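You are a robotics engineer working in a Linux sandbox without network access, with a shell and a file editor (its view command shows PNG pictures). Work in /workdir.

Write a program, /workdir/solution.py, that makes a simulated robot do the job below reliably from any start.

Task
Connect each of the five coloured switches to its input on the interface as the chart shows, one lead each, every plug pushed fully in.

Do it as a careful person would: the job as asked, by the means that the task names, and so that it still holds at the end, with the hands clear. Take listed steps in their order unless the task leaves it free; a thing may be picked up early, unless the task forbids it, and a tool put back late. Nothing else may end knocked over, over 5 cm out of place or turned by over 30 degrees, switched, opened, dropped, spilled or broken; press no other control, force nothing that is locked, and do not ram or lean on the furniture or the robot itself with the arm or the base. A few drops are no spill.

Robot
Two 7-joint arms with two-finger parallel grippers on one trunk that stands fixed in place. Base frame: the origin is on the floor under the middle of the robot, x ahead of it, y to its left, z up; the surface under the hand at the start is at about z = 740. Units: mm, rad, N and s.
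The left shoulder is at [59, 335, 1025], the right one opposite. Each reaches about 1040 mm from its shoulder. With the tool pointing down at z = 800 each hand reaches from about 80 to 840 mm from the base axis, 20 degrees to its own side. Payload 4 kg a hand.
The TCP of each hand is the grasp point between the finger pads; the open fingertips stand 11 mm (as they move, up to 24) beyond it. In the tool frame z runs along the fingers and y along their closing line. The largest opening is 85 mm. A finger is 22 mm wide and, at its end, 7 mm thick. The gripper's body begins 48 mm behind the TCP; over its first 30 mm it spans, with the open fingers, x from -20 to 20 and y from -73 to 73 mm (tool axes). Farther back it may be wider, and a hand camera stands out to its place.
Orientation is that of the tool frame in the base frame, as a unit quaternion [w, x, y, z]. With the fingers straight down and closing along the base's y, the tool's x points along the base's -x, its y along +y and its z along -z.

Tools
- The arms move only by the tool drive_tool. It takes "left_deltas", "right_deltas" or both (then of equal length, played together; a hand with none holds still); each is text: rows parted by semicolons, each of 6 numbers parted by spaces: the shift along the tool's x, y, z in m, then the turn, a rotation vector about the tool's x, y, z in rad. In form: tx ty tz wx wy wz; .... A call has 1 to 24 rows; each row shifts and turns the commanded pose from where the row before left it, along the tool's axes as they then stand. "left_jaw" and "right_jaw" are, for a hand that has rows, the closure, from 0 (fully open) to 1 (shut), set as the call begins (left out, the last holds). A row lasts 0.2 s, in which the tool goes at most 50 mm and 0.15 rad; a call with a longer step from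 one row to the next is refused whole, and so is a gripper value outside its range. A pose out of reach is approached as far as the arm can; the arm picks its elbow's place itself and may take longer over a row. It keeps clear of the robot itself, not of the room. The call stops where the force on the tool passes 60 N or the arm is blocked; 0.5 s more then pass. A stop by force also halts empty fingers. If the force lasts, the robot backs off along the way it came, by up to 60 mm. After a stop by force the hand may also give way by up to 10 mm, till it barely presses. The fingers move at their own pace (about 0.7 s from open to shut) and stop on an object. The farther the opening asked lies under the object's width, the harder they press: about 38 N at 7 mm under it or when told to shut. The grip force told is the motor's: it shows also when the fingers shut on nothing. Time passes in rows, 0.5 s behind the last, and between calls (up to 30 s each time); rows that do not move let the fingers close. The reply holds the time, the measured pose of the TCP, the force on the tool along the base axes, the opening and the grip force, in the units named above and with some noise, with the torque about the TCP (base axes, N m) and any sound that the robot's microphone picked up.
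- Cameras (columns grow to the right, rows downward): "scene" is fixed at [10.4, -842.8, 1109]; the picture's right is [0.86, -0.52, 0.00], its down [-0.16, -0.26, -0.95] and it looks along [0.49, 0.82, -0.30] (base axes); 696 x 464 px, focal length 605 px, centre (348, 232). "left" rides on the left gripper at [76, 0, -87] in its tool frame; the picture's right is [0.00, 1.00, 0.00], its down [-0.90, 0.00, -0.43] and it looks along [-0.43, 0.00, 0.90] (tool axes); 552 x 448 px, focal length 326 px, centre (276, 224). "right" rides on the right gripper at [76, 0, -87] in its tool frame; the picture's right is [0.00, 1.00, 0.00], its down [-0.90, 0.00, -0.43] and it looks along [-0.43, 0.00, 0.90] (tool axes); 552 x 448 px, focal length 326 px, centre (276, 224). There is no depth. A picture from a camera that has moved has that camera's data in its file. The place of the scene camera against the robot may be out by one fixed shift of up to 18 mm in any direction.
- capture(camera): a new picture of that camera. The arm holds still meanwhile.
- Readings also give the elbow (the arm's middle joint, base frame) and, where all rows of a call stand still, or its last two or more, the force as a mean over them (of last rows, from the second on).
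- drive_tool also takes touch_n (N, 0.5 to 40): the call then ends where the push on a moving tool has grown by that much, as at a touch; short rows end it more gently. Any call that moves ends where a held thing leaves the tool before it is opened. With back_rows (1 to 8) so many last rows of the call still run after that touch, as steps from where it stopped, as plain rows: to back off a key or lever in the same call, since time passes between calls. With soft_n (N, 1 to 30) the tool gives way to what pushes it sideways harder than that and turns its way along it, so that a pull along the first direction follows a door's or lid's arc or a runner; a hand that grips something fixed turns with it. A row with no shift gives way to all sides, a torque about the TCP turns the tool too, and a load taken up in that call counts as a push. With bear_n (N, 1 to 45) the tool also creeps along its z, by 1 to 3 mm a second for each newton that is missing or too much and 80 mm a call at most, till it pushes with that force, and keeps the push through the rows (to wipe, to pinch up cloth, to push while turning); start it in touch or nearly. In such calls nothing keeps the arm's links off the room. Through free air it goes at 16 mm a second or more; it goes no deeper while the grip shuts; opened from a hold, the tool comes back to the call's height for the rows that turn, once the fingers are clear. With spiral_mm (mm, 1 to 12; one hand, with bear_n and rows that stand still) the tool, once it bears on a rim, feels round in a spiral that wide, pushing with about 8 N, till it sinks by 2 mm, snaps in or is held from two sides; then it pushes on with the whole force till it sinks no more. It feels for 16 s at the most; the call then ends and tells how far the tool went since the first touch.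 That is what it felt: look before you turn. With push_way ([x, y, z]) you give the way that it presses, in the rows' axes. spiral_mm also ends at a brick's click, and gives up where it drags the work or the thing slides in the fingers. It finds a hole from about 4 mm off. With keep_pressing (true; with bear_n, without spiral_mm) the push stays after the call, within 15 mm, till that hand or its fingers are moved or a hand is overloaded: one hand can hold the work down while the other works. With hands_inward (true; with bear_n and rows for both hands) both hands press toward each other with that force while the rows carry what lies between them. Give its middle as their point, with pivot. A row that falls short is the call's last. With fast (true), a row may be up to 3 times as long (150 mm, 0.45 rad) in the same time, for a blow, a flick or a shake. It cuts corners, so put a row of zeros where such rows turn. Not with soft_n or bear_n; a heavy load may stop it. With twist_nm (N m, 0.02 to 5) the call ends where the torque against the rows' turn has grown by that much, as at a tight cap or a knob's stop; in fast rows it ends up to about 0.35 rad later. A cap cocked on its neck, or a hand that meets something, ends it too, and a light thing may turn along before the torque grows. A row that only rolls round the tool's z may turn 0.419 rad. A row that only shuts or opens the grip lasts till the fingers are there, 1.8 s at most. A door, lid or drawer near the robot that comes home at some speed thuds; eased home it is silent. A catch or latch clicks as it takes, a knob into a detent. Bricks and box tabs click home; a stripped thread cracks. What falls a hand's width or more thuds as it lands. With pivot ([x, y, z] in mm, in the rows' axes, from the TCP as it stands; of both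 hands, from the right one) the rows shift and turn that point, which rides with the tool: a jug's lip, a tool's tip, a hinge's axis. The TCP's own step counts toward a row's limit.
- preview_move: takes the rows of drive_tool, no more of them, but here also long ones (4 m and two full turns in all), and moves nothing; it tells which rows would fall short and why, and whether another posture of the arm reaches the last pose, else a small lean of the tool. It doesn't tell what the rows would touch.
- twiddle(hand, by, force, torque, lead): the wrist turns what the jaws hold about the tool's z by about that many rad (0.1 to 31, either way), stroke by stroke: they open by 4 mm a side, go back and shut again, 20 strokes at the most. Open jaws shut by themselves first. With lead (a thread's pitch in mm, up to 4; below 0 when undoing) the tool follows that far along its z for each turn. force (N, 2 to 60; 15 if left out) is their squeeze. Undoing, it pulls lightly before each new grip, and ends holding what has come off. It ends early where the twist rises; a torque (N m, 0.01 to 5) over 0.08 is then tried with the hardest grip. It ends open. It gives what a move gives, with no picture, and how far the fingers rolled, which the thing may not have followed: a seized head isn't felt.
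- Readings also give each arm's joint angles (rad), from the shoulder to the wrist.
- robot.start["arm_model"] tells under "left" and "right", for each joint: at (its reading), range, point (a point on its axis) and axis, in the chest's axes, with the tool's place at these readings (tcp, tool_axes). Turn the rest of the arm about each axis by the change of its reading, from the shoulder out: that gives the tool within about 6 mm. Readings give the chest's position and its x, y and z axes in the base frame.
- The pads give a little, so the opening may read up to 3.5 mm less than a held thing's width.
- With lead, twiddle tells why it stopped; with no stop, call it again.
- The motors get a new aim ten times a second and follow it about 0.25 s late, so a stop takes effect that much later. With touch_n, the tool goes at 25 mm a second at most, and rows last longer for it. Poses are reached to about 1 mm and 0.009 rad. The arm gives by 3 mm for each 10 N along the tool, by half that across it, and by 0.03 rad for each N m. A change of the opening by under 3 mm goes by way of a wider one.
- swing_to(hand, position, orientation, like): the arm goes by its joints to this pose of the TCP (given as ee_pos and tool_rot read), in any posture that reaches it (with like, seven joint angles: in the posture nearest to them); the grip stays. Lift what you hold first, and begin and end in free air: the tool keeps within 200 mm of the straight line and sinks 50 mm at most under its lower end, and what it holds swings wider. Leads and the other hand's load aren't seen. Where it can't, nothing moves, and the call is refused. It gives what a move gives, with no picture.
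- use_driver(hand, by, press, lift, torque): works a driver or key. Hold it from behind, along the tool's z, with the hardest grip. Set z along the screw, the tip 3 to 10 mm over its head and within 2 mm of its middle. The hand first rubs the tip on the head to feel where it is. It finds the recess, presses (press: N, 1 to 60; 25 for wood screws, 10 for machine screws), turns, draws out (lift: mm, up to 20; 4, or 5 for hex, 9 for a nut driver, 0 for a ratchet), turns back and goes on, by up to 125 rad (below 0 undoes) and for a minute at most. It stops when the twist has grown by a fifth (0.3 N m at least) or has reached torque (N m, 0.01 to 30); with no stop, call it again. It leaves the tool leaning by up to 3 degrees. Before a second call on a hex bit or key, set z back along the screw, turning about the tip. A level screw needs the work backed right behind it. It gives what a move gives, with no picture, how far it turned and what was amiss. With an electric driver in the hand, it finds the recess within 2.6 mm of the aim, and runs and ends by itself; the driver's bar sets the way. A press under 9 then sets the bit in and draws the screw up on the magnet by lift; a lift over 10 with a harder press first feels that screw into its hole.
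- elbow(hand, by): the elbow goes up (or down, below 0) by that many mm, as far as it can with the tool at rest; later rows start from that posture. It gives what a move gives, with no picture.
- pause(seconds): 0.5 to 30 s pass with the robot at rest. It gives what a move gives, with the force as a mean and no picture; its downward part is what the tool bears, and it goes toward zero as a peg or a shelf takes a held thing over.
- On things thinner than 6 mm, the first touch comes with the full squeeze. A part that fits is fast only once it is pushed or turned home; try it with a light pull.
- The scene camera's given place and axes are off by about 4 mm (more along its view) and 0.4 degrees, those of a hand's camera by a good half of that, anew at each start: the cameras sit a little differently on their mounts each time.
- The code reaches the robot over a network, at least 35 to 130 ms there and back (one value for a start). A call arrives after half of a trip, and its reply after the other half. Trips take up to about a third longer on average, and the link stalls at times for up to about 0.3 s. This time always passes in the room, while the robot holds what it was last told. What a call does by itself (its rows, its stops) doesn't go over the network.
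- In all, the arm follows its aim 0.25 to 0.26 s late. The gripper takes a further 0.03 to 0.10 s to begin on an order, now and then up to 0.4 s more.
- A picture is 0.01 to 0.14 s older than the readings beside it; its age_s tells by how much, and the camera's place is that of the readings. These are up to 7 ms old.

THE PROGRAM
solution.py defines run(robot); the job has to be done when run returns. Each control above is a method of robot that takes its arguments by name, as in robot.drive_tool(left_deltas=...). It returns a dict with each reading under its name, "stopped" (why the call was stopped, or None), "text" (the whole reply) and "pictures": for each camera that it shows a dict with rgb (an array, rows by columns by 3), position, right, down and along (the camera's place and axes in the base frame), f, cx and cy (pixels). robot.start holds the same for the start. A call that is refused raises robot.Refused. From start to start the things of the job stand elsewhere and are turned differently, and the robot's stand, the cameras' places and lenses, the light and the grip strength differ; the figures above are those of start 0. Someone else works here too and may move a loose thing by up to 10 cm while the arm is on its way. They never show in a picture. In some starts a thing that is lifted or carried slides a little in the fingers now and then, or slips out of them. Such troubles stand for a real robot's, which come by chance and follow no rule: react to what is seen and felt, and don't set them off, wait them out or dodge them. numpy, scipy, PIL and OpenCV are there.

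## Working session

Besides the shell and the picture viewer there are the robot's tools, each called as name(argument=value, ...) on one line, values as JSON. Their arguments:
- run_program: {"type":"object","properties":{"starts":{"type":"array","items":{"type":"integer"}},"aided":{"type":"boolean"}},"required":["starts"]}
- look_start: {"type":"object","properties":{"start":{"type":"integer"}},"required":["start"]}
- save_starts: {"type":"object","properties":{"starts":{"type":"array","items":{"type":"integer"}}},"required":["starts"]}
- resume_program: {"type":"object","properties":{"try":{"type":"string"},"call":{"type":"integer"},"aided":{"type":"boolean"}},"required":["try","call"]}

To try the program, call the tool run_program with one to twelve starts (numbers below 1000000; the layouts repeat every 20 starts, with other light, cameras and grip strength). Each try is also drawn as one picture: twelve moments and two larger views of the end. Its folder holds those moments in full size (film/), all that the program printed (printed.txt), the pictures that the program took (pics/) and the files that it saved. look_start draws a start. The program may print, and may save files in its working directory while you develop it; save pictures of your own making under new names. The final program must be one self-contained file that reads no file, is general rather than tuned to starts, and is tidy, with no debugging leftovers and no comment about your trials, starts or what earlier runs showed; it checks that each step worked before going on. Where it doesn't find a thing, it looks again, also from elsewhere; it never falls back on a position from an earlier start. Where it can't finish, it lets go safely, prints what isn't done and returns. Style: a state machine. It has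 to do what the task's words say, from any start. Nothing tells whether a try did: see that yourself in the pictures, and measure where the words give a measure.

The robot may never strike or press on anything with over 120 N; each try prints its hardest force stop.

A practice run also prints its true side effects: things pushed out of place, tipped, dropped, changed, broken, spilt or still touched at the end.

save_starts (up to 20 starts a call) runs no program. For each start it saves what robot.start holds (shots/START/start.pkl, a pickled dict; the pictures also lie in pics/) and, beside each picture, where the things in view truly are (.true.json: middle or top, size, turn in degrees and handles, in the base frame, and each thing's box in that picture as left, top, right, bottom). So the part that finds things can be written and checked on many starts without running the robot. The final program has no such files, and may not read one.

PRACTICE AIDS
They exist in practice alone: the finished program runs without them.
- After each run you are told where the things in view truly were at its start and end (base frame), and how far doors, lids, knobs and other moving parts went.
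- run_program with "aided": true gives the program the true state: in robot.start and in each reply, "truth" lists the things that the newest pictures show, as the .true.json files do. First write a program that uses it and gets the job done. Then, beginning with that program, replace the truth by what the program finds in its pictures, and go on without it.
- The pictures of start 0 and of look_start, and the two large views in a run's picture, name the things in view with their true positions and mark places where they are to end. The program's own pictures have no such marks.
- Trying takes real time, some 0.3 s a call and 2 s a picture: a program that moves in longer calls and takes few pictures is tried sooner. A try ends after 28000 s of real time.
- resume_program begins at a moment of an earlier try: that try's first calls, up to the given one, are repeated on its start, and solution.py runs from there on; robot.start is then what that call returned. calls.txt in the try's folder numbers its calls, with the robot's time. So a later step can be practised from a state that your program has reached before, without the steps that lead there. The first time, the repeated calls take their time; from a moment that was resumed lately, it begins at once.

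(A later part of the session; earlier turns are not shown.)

```bash
cd /workdir && ls && ls src runs tmp && cat build.sh && cat tmp/cfg.py && wc -l src/*
```

```text
__pycache__
build.sh
kin.py
lib.py
lib0.py
lib1.py
pics
runs
shots
solution.py
src
start0
tmp
runs:
002_start0
003_start0
004_start0
005_start0
006_start0
007_start1
007_start17
008_start13
008_start19
008_start2
008_start24
008_start38
008_start5
008_start8
008_start9
009_start0
010_start0
011_start0

src:
a_head.py
b_motion.py
c_view.py
c_view0.py
d_sockets.py
e_plugs.py
f_job.py
z_collect.py
z_dev.py

tmp:
cfg.py
geo.py
k1.py
m0.png
m1.png
m2.png
m3.png
m4.png
mm.py
mont.py
mont2.py
ms.png
sum.sh
t1.py
t2.py
t3.py
t4.py
t5.py
v.png
vv.py
#!/bin/bash
# build.sh [tail]: lib.py = all parts; solution.py = all parts (+ tail)
cd /workdir; cat $(ls src/[a-y]_*.py | grep -v view0) > lib.py; cat lib.py ${1:+src/$1} > solution.py
RESUME=('010_start0',55,'unplug')
def hook(job,name,spy):
    if name in('put_down','choose_lead','recover','unplug'): spy.capture(camera='scene')
    return name=='pick' or job.patience<37
   62 src/a_head.py
  198 src/b_motion.py
  102 src/c_view.py
    4 src/c_view0.py
  139 src/d_sockets.py
  152 src/e_plugs.py
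  419 src/f_job.py
   31 src/z_collect.py
   81 src/z_dev.py
 1188 total
```

```bash
cd /workdir && cat src/a_head.py src/b_motion.py src/c_view.py
```

```text
"""Connect five coloured switches to the inputs of a switch interface, as the chart shows.

The plugs lie flat and the sockets face up, so both hands work on every plug: one picks it
up from above by the front of its barrel, the other takes it from behind, along its axis,
and pushes it home. Lengths are in mm, angles in degrees, places in the base frame.
"""
import itertools
from collections import Counter, namedtuple

import cv2
import numpy as np
from scipy.ndimage import map_coordinates
from scipy.optimize import least_squares
from scipy.spatial.transform import Rotation

UP = np.array([0.0, 0.0, 1.0])
SIDE = {"left": 1, "right": -1}
OTHER = {"left": "right", "right": "left"}

# The robot.
FULL_GAP = 85.0
FINGER_REACH = 24.3             # from the TCP to the tips of nearly shut fingers
FINGER_HALF_WIDTH = 11.0
CAMERA_MOUNT = np.array([76.0, 0.0, -87.0])
MOUNT_SPREAD = np.array([2.5, 2.5, 2.5, 0.3, 0.3, 0.3])
CLEAR_VIEW = 11.0               # lean of the tool at which the finger-free view points down
WRIST_BEHIND_TCP = 310.0
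WRIST_RANGE = (262.0, 715.0)    # distances of the wrist from the shoulder that the elbow allows

# A jack plug. Its place is the middle of the barrel's face, its axis points along the pin.
PIN_LENGTH = 14.0
BARREL_LENGTH = 26.0
BARREL_RADIUS = 6.0
RELIEF_LENGTH = 10.0
RELIEF_RADII = (3.5, 2.3)
Plug = namedtuple("Plug", "face axis")

# The desk. The heights are rough; they are measured before anything depends on them.
TABLE_TOP = 740.0
BANK_TOP = 765.0
INTERFACE_TOP = 775.0
RING_RADIUS = 13.0
HUES = {"red": 0, "yellow": 48, "green": 125, "blue": 218}
COLOURS = (*HUES, "white")
INTERFACE_SIZE = (42.0, 31.0, 142.0)    # before, behind and to each side of the middle socket
BANK_SIZE = (32.0, 125.0, 237.0)
LEAST_CONTRAST = 0.27

# Handling.
PICK_GAP = 26.0
PICK_LENGTH = 10.0              # of the barrel, between the fingers that pick it up
PICK_DEPTH = 5.3                # of their tips below its axis
TAKE_GAP = 35.0
RELEASE_GAP = 24.0
TAKE_PLAY = 3.0                 # between the fingers of the two hands
CARRY_HEIGHT = 920.0            # keeps a held plug over the seated ones
CLEAR_HEIGHT = 970.0            # keeps the fingers over their cables too
HANG_LENGTH = 420.0             # from the hand that has picked up a plug to the tip of the other
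OVERHANG = 55.0                 # of that plug beside the hand
TETHER = 240.0                  # from its seated partner, at which a loose plug is best laid
PUSH_FORCE = 20.0
MOST_AWKWARD = 900.0            # pick cost above which a plug is left alone


# ---------------------------------------------------------------- geometry

def unit(v):
    v = np.asarray(v, float)
    return v / np.linalg.norm(v, axis=-1, keepdims=True)


def wrap(angle):
    return (angle + 180.0) % 360.0 - 180.0


def heading(v):
    return np.degrees(np.arctan2(v[1], v[0]))


def direction(yaw, rise=0.0):
    yaw, rise = np.broadcast_arrays(np.radians(yaw), np.radians(rise))
    return np.stack([np.cos(yaw) * np.cos(rise), np.sin(yaw) * np.cos(rise), np.sin(rise)], -1)


def turn(axis, angle):
    return Rotation.from_rotvec(np.radians(angle) * np.asarray(axis, float)).as_matrix()


def angle_between(a, b):
    return np.degrees(Rotation.from_matrix(a.T @ b).magnitude())


def tool(yaw, lean=0.0):
    """Fingers down, the camera toward `yaw`, the wrist leaning that way by `lean`."""
    return turn(UP, yaw) @ np.diag([1.0, -1.0, -1.0]) @ turn([0, 1, 0], -lean)


def tilt_and_yaw(rot):
    """Split an orientation into a tilt (rotation vector) after an upright tool's yaw."""
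    axis = np.cross(-UP, rot[:, 2])
    sine = np.linalg.norm(axis)
    tilt = axis * np.arctan2(sine, -rot[2, 2]) / max(sine, 1e-9)
    return tilt, heading(Rotation.from_rotvec(-tilt).as_matrix() @ rot[:, 0])


# ---------------------------------------------------------------- the arms

class Trouble(Exception):
    """A step did not work out."""


class Hand:
    """One arm with its gripper and camera."""

    def __init__(self, robot, name, readings):
        self.robot, self.name, self.readings = robot, name, readings
        self.side = SIDE[name]
        chest = np.array(robot.start["chest axes"]).T
        shoulder = robot.start["arm_model"][name]["point"][1]
        self.shoulder = chest @ shoulder + robot.start["chest position"]
        self.mount_error = np.zeros(6)
        self.aim = self.pose        # where the hand is meant to be
        self.sent = self.pose       # estimate of the commanded pose, which the rows start from

    def read(self, what):
        return self.readings[f"{self.name}_{what}"]

    @property
    def pose(self):
        w, x, y, z = self.read("tool_rot")
        return np.array(self.read("ee_pos")), Rotation.from_quat([x, y, z, w]).as_matrix()

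    @property
    def gap(self):
        return self.read("finger_gap")

    @property
    def holds_plug(self):
        return self.read("grasp_force") > 10 and abs(self.gap - 2 * BARREL_RADIUS) < 3.5

    def slack(self, pos, rot):
        """How far the wrist stays from the limits of its reach in this pose."""
        span = np.linalg.norm(pos - WRIST_BEHIND_TCP * rot[:, 2] - self.shoulder)
        return min(span - WRIST_RANGE[0], WRIST_RANGE[1] - span)

    def drive(self, poses, gap=None, **options):
        """Go through these poses, one a row. Returns the last reply."""
        for first in range(0, len(poses), 24):
            rows, (pos, rot) = [], self.sent
            for to_pos, to_rot in poses[first:first + 24]:
                spin = Rotation.from_matrix(rot.T @ to_rot).as_rotvec()
                rows.append(" ".join(f"{v:.6f}" for v in (*rot.T @ (to_pos - pos) / 1000, *spin)))
                pos, rot = to_pos, to_rot
            call = {f"{self.name}_deltas": "; ".join(rows), **options}
            if gap is not None:
                call[f"{self.name}_jaw"] = 1 - gap / FULL_GAP
            reply = self.robot.drive_tool(**call)
            self.readings.update(reply)
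            self.aim = pos, rot
            if reply["stopped"] or "bear_n" in options or not self.is_at(pos, rot, 8, 3):
                self.aim = self.sent = self.pose
                break
            now_pos, now_rot = self.pose
            half = Rotation.from_matrix(rot.T @ now_rot).as_rotvec() / 2
            self.sent = (pos + now_pos) / 2, rot @ Rotation.from_rotvec(half).as_matrix()
        return reply

    def is_at(self, pos, rot, shift, angle):
        now_pos, now_rot = self.pose
        return np.linalg.norm(now_pos - pos) < shift and angle_between(now_rot, rot) < angle

    def wrist_roll(self):
        """The camera's yaw from the arm's own heading, counted on past half a turn."""
        pos, rot = self.aim
        roll = tilt_and_yaw(rot)[1] - heading(pos - self.shoulder)
        joint = -self.side * np.degrees(self.read("joint angles")[6])
        return joint + wrap(roll - joint)

    def line(self, pos, rot, step, twist):
        """Poses on the straight way there, turning the way round that the wrist allows."""
        from_pos, from_rot = self.aim
        (from_tilt, from_yaw), (tilt, yaw) = tilt_and_yaw(from_rot), tilt_and_yaw(rot)
        spin = wrap(yaw - from_yaw)
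        swing = wrap(heading(pos - self.shoulder) - heading(from_pos - self.shoulder))
        roll = self.wrist_roll() + spin - swing
        if abs(roll) > (225 if abs(spin - swing) < 25 else 190):
            spin -= 360 * np.sign(roll)

        def pose_at(part):
            tilted = Rotation.from_rotvec(from_tilt + part * (tilt - from_tilt)).as_matrix()
            return from_pos + part * (pos - from_pos), tilted @ tool(from_yaw + part * spin)

        turns = [pose_at(part)[1] for part in np.linspace(0, 1, 11)]
        sweep = 10 * np.radians(max(map(angle_between, turns, turns[1:])))
        count = int(max(np.linalg.norm(pos - from_pos) / step, sweep / twist)) + 1
        return [pose_at(k / count) for k in range(1, count + 1)]

    def move(self, pos, rot=None, step=None, rest=0, **options):
        """Go straight to a pose, and rest there for some rows. Tells whether a touch ended it.

        Without a step (per row), the move is a brisk one of an empty hand through free air.
        """
        pos = np.asarray(pos, float)
        rot = self.aim[1] if rot is None else rot
        if step is None:
            options["fast"] = True
        for _ in range(3):
            poses = self.line(pos, rot, *((75, 0.22) if step is None else (step, 0.12)))
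            stopped = self.drive(poses + [(pos, rot)] * rest, **options)["stopped"]
            if stopped and "touch_n" in options:
                return True
            if self.is_at(pos, rot, 8, 3):
                return False
            if stopped:
                break
        raise Trouble(f"the {self.name} hand did not get to {np.round(pos)}")

    def settle(self):
        """Make up for what the arm has stopped short of its aim."""
        pos, rot = self.aim
        miss = pos - self.pose[0]
        if np.linalg.norm(miss) > 1.2:
            self.drive([(pos + miss / 3, rot)])
            self.aim = pos, rot

    def shift(self, offset, **options):
        return self.move(self.aim[0] + offset, **options)

    def grip(self, gap):
        return self.drive([self.aim], gap=gap)

    def picture(self):
        return View(self.robot.capture(camera=self.name)["pictures"][self.name], self)

    def look(self, target, distance, yaw, lean=0.0, roll=0.0, **options):
        """A picture of a place from above, or from a camera leaning toward `yaw` or beside it."""
        hinge = unit(np.cross(UP, target - self.shoulder))
        for tip in sorted(range(-40, 41, 5), key=abs):
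            swing = turn(hinge, tip) @ turn(direction(yaw), roll)
            rot = swing @ tool(yaw, lean - CLEAR_VIEW)
            pos = target + distance * swing @ direction(yaw, 90 - lean) - rot @ CAMERA_MOUNT
            if self.slack(pos, rot) > 0:
                self.move(pos, rot, rest=1, **options)
                return self.picture()
        raise Trouble(f"the {self.name} hand cannot look at {np.round(target)}")

    def pick_pose(self, plug):
        """The most upright pose round the front of a lying plug, the camera over its cable."""
        grip = plug.face - PICK_LENGTH * plug.axis
        slants = itertools.product(range(-9, 25, 3), (0, -4, 4, -8, 8))
        for lean, roll in sorted(slants, key=lambda s: abs(s[0]) + 4 * abs(s[1])):
            rot = tool(heading(-plug.axis), lean) @ turn([1, 0, 0], roll)
            pos = grip - rot @ [FINGER_HALF_WIDTH, 0, FINGER_REACH - PICK_DEPTH]
            if self.slack(pos, rot) > 0:
                return pos, rot
        return None

    def check_hold(self):
        if not self.holds_plug:
            raise Trouble(f"the {self.name} hand does not hold the plug")


# ---------------------------------------------------------------- pictures

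class View:
    """A picture of a hand camera, with the camera's pose corrected by its mount error."""

    FINGERS_FROM_ROW = 250

    def __init__(self, picture, hand):
        self.hand = hand
        self.rgb = np.asarray(picture["rgb"], np.float32)
        self.grey = self.rgb.mean(2)
        self.focal, self.centre = picture["f"], np.array([picture["cx"], picture["cy"]]) - 0.5
        self.told_eye = np.array(picture["position"], float)
        axes = np.column_stack([picture[k] for k in ("right", "down", "along")])
        self.told_axes = Rotation.from_matrix(axes).as_matrix()

    def camera(self, error=None):
        error = self.hand.mount_error if error is None else error
        return (self.told_eye + self.told_axes @ error[:3],
                self.told_axes @ Rotation.from_rotvec(np.radians(error[3:])).as_matrix())

    @property
    def eye(self):
        return self.camera()[0]

    def project(self, points, error=None):
        eye, axes = self.camera(error)
        local = (points - eye) @ axes
        return self.centre + self.focal * local[..., :2] / np.maximum(local[..., 2:], 1e-3)

    def ray(self, pixel):
        return unit(self.camera()[1] @ [*(np.asarray(pixel) - self.centre), self.focal])

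    def shows(self, points, margin=3):
        u, v = np.moveaxis(self.project(points), -1, 0)
        return ((u > margin) & (u < self.grey.shape[1] - margin)
                & (v > margin) & (v < self.FINGERS_FROM_ROW))

    def sample(self, points, image=None):
        """Grey values (or those of another image of this view) where these points appear."""
        image = self.grey if image is None else image
        pixels = self.project(points).astype(np.float32).reshape(-1, 2)
        count = len(pixels)
        pixels = np.pad(pixels, ((0, -count % 1024), (0, 0))).reshape(-1, 1024, 2)
        values = cv2.remap(image, pixels, None, cv2.INTER_LINEAR, borderMode=cv2.BORDER_REPLICATE)
        return values.reshape(-1, *image.shape[2:])[:count].reshape(points.shape[:-1] + image.shape[2:])

    def level_grid(self, z, step=1.0):
        """A grid of points at height z that covers the free part of the picture."""
        right, low = self.grey.shape[1], self.FINGERS_FROM_ROW
        rays = np.array([self.ray(p) for p in ((0, 0), (right, 0), (0, low), (right, low))])
        corners = self.eye + rays * ((z - self.eye[2]) / np.minimum(rays[:, 2], -0.5))[:, None]
        xs, ys = (np.arange(corners[:, k].min(), corners[:, k].max(), step) for k in (0, 1))
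        return np.stack([*np.meshgrid(xs, ys, indexing="ij"), np.full((len(xs), len(ys)), z)], -1)


def disc(radius, inner=-1.0):
    """A filter kernel that averages over a disc or a ring."""
    span = np.arange(-int(radius), int(radius) + 1)
    reach = np.hypot(*np.meshgrid(span, span))
    mask = ((reach <= radius) & (reach > inner)).astype(np.float32)
    return mask / mask.sum()


def spread(radius, inner=-1.0):
    return (disc(radius, inner) > 0).astype(np.uint8)


def peaks(score, least, radius):
    """Grid indices of the local maxima above a level, the highest first."""
    found = np.argwhere((score >= cv2.dilate(score, spread(radius))) & (score > least))
    return [tuple(index) for index in found[np.argsort(-score[tuple(found.T)])]]


def colour_name(rgb):
    """The name of a colour, given relative to white."""
    hue, saturation, _ = cv2.cvtColor(np.float32([[rgb]]), cv2.COLOR_RGB2HSV)[0, 0]
    if saturation < 0.25:
        return "white"
    return min(HUES, key=lambda name: abs(wrap(hue - HUES[name])))


def white_of(view):
    """The colour of white things in this view."""
    pixels = view.rgb[:view.FINGERS_FROM_ROW].reshape(-1, 3)
    least = pixels.min(1)
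    return np.median(pixels[least >= np.percentile(least, 85)], 0)


def even_row(points, spacing, tolerance):
    """The five evenly spaced places in a line that most of the points agree with."""
    best, best_score = None, 0.0
    for a, b in itertools.combinations(points, 2):
        if spacing[0] < np.linalg.norm(b - a) / 4 < spacing[1]:
            row = np.linspace(a, b, 5)
            misses = np.linalg.norm(row[:, None] - np.array(points), axis=2).min(1)
            score = np.maximum(1 - (misses / tolerance) ** 2, 0).sum()
            if (misses < tolerance).sum() >= 4 and score > best_score:
                best, best_score = row, score
    return best
```

```bash
cd /workdir && cat src/d_sockets.py src/e_plugs.py
```

```text
# ---------------------------------------------------------------- sockets and chart

def find_rings(view):
    """Middles of the coloured rings round the switches' sockets."""
    grid = view.level_grid(BANK_TOP)
    value = view.rgb.max(2)
    flat = np.log(view.sample(grid, value) + 8)
    around = cv2.filter2D(flat, -1, disc(RING_RADIUS + 8, RING_RADIUS + 3))
    score = cv2.filter2D(flat, -1, disc(RING_RADIUS - 2, 4)) - around
    score[~view.shows(grid, 18) | (around > np.log(0.6 * white_of(view).max()))] = 0
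    spokes = direction(np.arange(0, 360, 7.5))
    radii = np.arange(RING_RADIUS - 5, RING_RADIUS + 5, 0.25)
    found = []
    for index in peaks(score, 0.25, 12)[:12]:
        points = grid[index] + spokes[:, None] * radii[:, None]
        profile = view.sample(points, value)
        drop = profile[:, :-6] - profile[:, 6:]
        weight = np.maximum(drop - 0.5 * drop.max(1, keepdims=True), 1e-6)
        rim = spokes[:, :2] * ((weight * radii[3:-3]).sum(1) / weight.sum(1))[:, None]
        fit = least_squares(lambda c: np.linalg.norm(rim - c[:2], axis=1) - c[2],
                            [0, 0, RING_RADIUS], loss="cauchy", f_scale=0.3)
        if (np.mean(np.abs(fit.fun) < 0.7) > 0.65 and abs(fit.x[2] - RING_RADIUS) < 2
                and view.shows(points).mean() > 0.9):
            found.append(grid[index] + [*fit.x[:2], 0])
    return found


def ring_colour(view, ring):
    points = ring + 0.6 * RING_RADIUS * direction(np.arange(0, 360, 15))
    return colour_name(np.median(view.sample(points, view.rgb), 0) / white_of(view))


def find_dots(view):
    """Middles of small dark holes in a clean, bright surface at the interface's height."""
    grid = view.level_grid(INTERFACE_TOP, 0.5)
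    flat = view.sample(grid)
    around = cv2.erode(flat, spread(13, 9))
    score = 1 - cv2.filter2D(flat, -1, disc(3)) / (around + 1)
    score[~view.shows(grid, 10) | (around < 0.5 * white_of(view).mean())] = 0
    found = []
    for i, j in peaks(score, 0.12, 8)[:20]:
        patch = np.s_[max(i - 8, 0):i + 9, max(j - 8, 0):j + 9]
        weight = np.maximum(around[i, j] - flat[patch], 0)[..., None]
        found.append((grid[patch] * weight).sum((0, 1)) / weight.sum())
    return found


def survey_sockets(views):
    """Both rows of sockets, found together with the mount errors of the hand cameras.

    Returns the switches' sockets by colour and the interface's by number.
    """
    rings = [(view, p) for view in views for p in find_rings(view)]
    bank = even_row([p for _, p in rings], (60, 120), 7)
    if bank is None:
        raise Trouble("the switches' sockets were not found")
    dots = [(view, p) for view in views for p in find_dots(view)
            if np.linalg.norm(bank - p, axis=1).min() > 30]
    inputs = even_row([p for _, p in dots], (28, 55), 6)
    if inputs is None:
        raise Trouble("the interface's sockets were not found")
    rough = np.vstack([bank, inputs])
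    seen = [(view, np.linalg.norm(rough - p, axis=1).argmin(), view.project(p))
            for view, p in rings + dots if np.linalg.norm(rough - p, axis=1).min() < 10]
    hands = list({view.hand.name: view.hand for view in views}.values())

    def rows(x):
        return np.vstack([np.linspace(r[[0, 1, 4]], r[[2, 3, 4]], 5) for r in x[:10].reshape(2, 5)])

    def misfit(x):
        places, errors = rows(x), x[10:].reshape(-1, 6)
        return np.concatenate([(view.project(places[k], errors[hands.index(view.hand)]) - pixel) / 0.3
                               for view, k, pixel in seen] + [(errors / MOUNT_SPREAD).ravel()])

    x = np.concatenate([(*row[0, :2], *row[4]) for row in (bank, inputs)] + [np.zeros(6 * len(hands))])
    x = least_squares(misfit, x, loss="soft_l1").x
    fit = least_squares(misfit, x, loss="cauchy", f_scale=2.0)
    if np.median(np.abs(fit.fun)) > 2:
        raise Trouble("the views of the sockets do not agree")
    for hand, error in zip(hands, fit.x[10:].reshape(-1, 6)):
        hand.mount_error = error
    bank, inputs = rows(fit.x).reshape(2, 5, 3)

    votes = [[ring_colour(view, bank[k]) for view, at, _ in seen if at == k] or [None] for k in range(5)]
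    colours = [max(names, key=names.count) for names in votes]
    if set(colours) != set(COLOURS):
        raise Trouble("the switches' colours were not made out")

    # The inputs count from the left, read with the label's dark title strip at the top.
    strip = np.linspace(inputs[0], inputs[4], 40)
    top = 20 * unit(np.cross(UP, inputs[4] - inputs[0]))
    if sum(np.median(v.sample(strip + top)) - np.median(v.sample(strip - top))
           for v in views if v.shows(strip + top).all() and v.shows(strip - top).all()) > 0:
        inputs = inputs[::-1]
    return dict(zip(colours, bank)), dict(enumerate(inputs, 1))


def find_discs(view, hue):
    """Middles and areas of the round patches of one hue."""
    hsv = cv2.cvtColor(view.rgb / white_of(view), cv2.COLOR_RGB2HSV)
    mask = (np.abs(wrap(hsv[..., 0] - hue)) < 24) & (hsv[..., 1] > 0.4) & (hsv[..., 2] > 0.2)
    mask = cv2.morphologyEx(mask.astype(np.uint8), cv2.MORPH_OPEN, spread(3))
    _, _, stats, middles = cv2.connectedComponentsWithStats(mask)
    return [(*middle, area) for (_, _, wide, high, area), middle in zip(stats[1:], middles[1:])
            if 120 < area < 3000 and area > 0.6 * wide * high and 0.5 < wide / high < 2]


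def outline_strength(view, middle, area):
    """How clearly a thin, dark, round line of about that area runs near that pixel."""
    paper = cv2.morphologyEx(view.grey, cv2.MORPH_CLOSE, spread(3))
    ink = cv2.dilate(1 - view.grey / (paper + 1), spread(1))
    shifts, sizes = np.arange(-6, 7), np.sqrt(area / np.pi) * np.arange(0.85, 1.35, 0.08)
    rings = np.array(list(itertools.product(shifts, shifts, sizes, sizes)))[:, None]
    pixels = middle + rings[..., :2] + rings[..., 2:] * direction(np.arange(0, 360, 15))[:, :2]
    along = cv2.remap(ink, pixels.astype(np.float32), None, cv2.INTER_LINEAR)
    return np.percentile(along, 15, axis=1).max()


def read_chart(view):
    """The input for each colour. The chart has a row with a disc for each, input 1 at the top."""
    for four in itertools.product(*(find_discs(view, hue) for hue in HUES.values())):
        names, discs = zip(*sorted(zip(HUES, four), key=lambda d: -view.ray(d[1][:2])[2]))
        discs, choices = np.array(discs), []
        if discs[:, 2].max() > 2.5 * discs[:, 2].min():
            continue
        for white in range(5):
            rows = np.delete(np.arange(5), white)
            column = np.vander(np.arange(5), 3) @ np.polyfit(rows, discs, 2)
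            steps = np.diff(column[:, :2], axis=0)
            size = np.linalg.norm(steps.mean(0))
            if (np.abs(steps - steps.mean(0)).max() < 0.25 * size
                    and np.abs(column[rows, :2] - discs[:, :2]).max() < 0.1 * size):
                choices.append((outline_strength(view, column[white, :2], discs[:, 2].mean()), white))
        if choices and max(choices)[0] > 0.12:
            white = max(choices)[1]
            return {name: k for k, name in enumerate((*names[:white], "white", *names[white:]), 1)}
    return None


# ---------------------------------------------------------------- plugs

def outline_contrast(view, faces, axes, blur, length):
    """How much darker the picture is just inside than just outside a plug's outline.

    One row for each plug, one column for each stretch of the outline. With less than the
    barrel's whole `length` in sight, only its sides and its face count.
    """
    sight = unit(view.eye - faces)
    across = unit(np.cross(axes, sight))
    facing = np.sign((sight * axes).sum(1, keepdims=True))
    frames = np.stack([axes, across, facing * np.cross(axes, across)], 1)
    steps, stretches = np.linspace(0, 1, 8), []
    for hand in (1, -1):
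        stretches.append([((-1 - t * (length - 2), hand * BARREL_RADIUS, 0), (0, hand, 0)) for t in steps])

    def rim(along, angles, outward):
        return [((along, BARREL_RADIUS * np.sin(a), outward * BARREL_RADIUS * np.cos(a)), (outward, 0, 0))
                for a in np.radians([*angles, *np.negative(angles)])]

    stretches.append(rim(0, (25, 34, 43, 54), 1))
    if length == BARREL_LENGTH:
        stretches.append(rim(-length, (46, 50, 54, 58), -1))
        stretches.append([((-length - RELIEF_LENGTH * t, hand * np.interp(t, (0, 1), RELIEF_RADII), 0),
                           (0, hand, 0)) for t in (0.3, 0.5, 0.7, 0.9) for hand in (1, -1)])
    places, normals = np.moveaxis(np.array(stretches), 2, 0)
    inside, outside = (view.sample(faces[:, None] + (places + step * normals).reshape(-1, 3) @ frames)
                       for step in (-blur, blur))
    contrast = (outside - inside) / (np.maximum(outside, inside) + 20)
    return contrast.reshape(len(faces), -1, 8).mean(2)


def fit_plug(guess, views, across, shifts, tilts, length=BARREL_LENGTH):
    """The plug near a guess whose outline best fits the views, and how distinct it is in each.

    It may shift along its axis, along `across` and square to both, and tilt the last two ways.
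    """
    across = unit(across - guess.axis * (across @ guess.axis))
    frame = np.array([guess.axis, across, np.cross(guess.axis, across)])
    spans = np.array([*shifts, *np.radians(tilts)])
    finest = max(np.linalg.norm(view.eye - guess.face) / view.focal for view in views) * 1.2

    def plugs(x):
        axes = unit(guess.axis + x[:, 3:] @ frame[1:])
        return guess.face + x[:, :3] @ frame + (axes - guess.axis) * length / 2, axes

    best, chance = np.zeros((1, 5)), np.random.default_rng(0)
    for scale in 0.65 ** np.arange(9):
        trials = best + scale * spans * chance.uniform(-1, 1, (400, 5))
        blur = max(finest, 2.5 * scale)
        scores = sum(outline_contrast(view, *plugs(trials), blur, length).sum(1) for view in views)
        scores -= 0.01 * ((trials / (spans + 1e-9)) ** 2).sum(1)
        best = trials[np.argsort(-scores)[:5]].mean(0, keepdims=True)
    faces, axes = plugs(best)
    contrast = [outline_contrast(view, faces, axes, max(1.5, 1.4 * finest), length)[0] for view in views]
    return Plug(faces[0], axes[0]), [(c.mean() + c[:3].min()) / 2 for c in contrast]


def plug_pattern(yaw, step):
    """A plug and the start of its cable as seen from above, and the window in which that counts."""
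    span = np.arange(-27, 28) * step
    x, y = np.meshgrid(span, span, indexing="ij")
    ahead = np.cos(np.radians(yaw)) * x + np.sin(np.radians(yaw)) * y - BARREL_LENGTH / 2
    aside = np.abs(np.cos(np.radians(yaw)) * y - np.sin(np.radians(yaw)) * x)
    behind = [0, 0.01, BARREL_LENGTH, BARREL_LENGTH + 0.01, BARREL_LENGTH + RELIEF_LENGTH, 40]
    radius = np.interp(-ahead, behind, [-1, BARREL_RADIUS, BARREL_RADIUS, *RELIEF_RADII, 1.4])
    shape = cv2.GaussianBlur(np.clip((radius - aside) / step + 0.5, 0, 1), (0, 0), 0.6)
    is_pin = (ahead > 0) & (ahead < PIN_LENGTH + 2) & (aside < 3)
    window = ((ahead > -50) & (ahead < 24) & (aside < np.where(abs(ahead + 13) < 18, 11, 6)) & ~is_pin)
    shape = (shape - shape[window].mean()) / shape[window].std()
    return np.float32(shape * window / window.sum()), np.float32(window / window.sum())


class TableMap:
    """What one view shows of the table top, as if seen from straight above."""

    STEP = 1.5

    def __init__(self, view):
        self.view = view
        self.grid = view.level_grid(TABLE_TOP + BARREL_RADIUS, self.STEP)
        flat = view.sample(self.grid)
        ground = cv2.morphologyEx(flat, cv2.MORPH_CLOSE, spread(8))
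        self.brightness = np.where(view.shows(self.grid), ground / white_of(view).mean(), 0)
        self.dark = np.float32(np.where(self.brightness > 0.2, 1 - flat / (ground + 1), 0))

    def at(self, layer, points, beyond=0.0):
        cells = (points[..., :2] - self.grid[0, 0, :2]) / self.STEP
        return map_coordinates(np.float32(layer), np.moveaxis(cells, -1, 0), order=1, cval=beyond)

    def plugs(self):
        """The plugs that lie in full view."""
        yaws, likeness = np.arange(0, 360, 7.5), []
        for yaw in yaws:
            shape, window = plug_pattern(yaw, self.STEP)
            match, mean, square = (cv2.filter2D(layer, -1, kernel) for layer, kernel in (
                (self.dark, shape), (self.dark, window), (self.dark ** 2, window)))
            likeness.append(match / np.sqrt(np.maximum(square - mean ** 2, 0) + 0.005))
        found = []
        for index in peaks(np.max(likeness, 0), 0.65, 6):
            axis = direction(yaws[np.argmax([layer[index] for layer in likeness])])
            guess = Plug(self.grid[index] + axis * BARREL_LENGTH / 2, axis)
            around = self.at(self.brightness, self.grid[index] + 16 * direction(yaws))
            if around.mean() > 0.35 and self.view.shows(guess.face + np.outer([10, -45], axis), 6).all():
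                plug, contrast = fit_plug(guess, [self.view], UP, (3, 0, 2), (0, 8))
                if contrast[0] > LEAST_CONTRAST:
                    found.append(plug)
        return found

    def clearance(self, points):
        """How far these places are from anything but bare table."""
        bare = np.uint8((self.brightness > 0.45) & (self.dark < 0.17))
        return self.STEP * self.at(cv2.distanceTransform(bare, cv2.DIST_L2, 5), points)

    def clutter(self, plug):
        """How much lies where the fingers would close on a plug."""
        ahead, aside = np.meshgrid(np.arange(-12, 15, 2), [-19, -16, -13, -10, 10, 13, 16, 19])
        points = plug.face + ahead[..., None] * plug.axis + aside[..., None] * np.cross(UP, plug.axis)
        return np.mean(self.at(self.dark, points) > 0.3)

    def was_without(self, plug):
        """Whether this view shows the place of a plug, and no barrel there."""
        points = middle_of(plug) + np.array(list(itertools.product((-9, -4, 0, 4, 9), (-3, 0, 3)))) @ [
            plug.axis, np.cross(UP, plug.axis)]
        return self.at(self.brightness, points).min() > 0.3 and self.at(self.dark, points).mean() < 0.25


def shows_gap(view, socket):
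    """Whether the surface shows where the near edge of a seated plug's barrel should hide it."""
    if not view.shows(socket, 20):
        return False
    toward, value = heading(view.eye - socket), view.rgb.max(2)
    under = view.sample(socket + 3.2 * direction(toward + np.arange(-40, 41, 20)), value)
    around = view.sample(socket + 9.5 * direction(toward + np.arange(-100, 101, 10)), value)
    surface = np.percentile(around, 75)
    return surface > 0.3 * white_of(view).max() and np.median(under) > 0.7 * surface


def middle_of(plug):
    return plug.face - plug.axis * BARREL_LENGTH / 2


def to_base(plug, pos, rot):
    return Plug(pos + rot @ plug.face, rot @ plug.axis)


def to_tool(plug, pos, rot):
    """A held plug in the tool's frame; the fingers centre it between them."""
    flat = np.array([1.0, 0.0, 1.0])
    return Plug(flat * ((plug.face - pos) @ rot), unit(flat * (plug.axis @ rot)))
```

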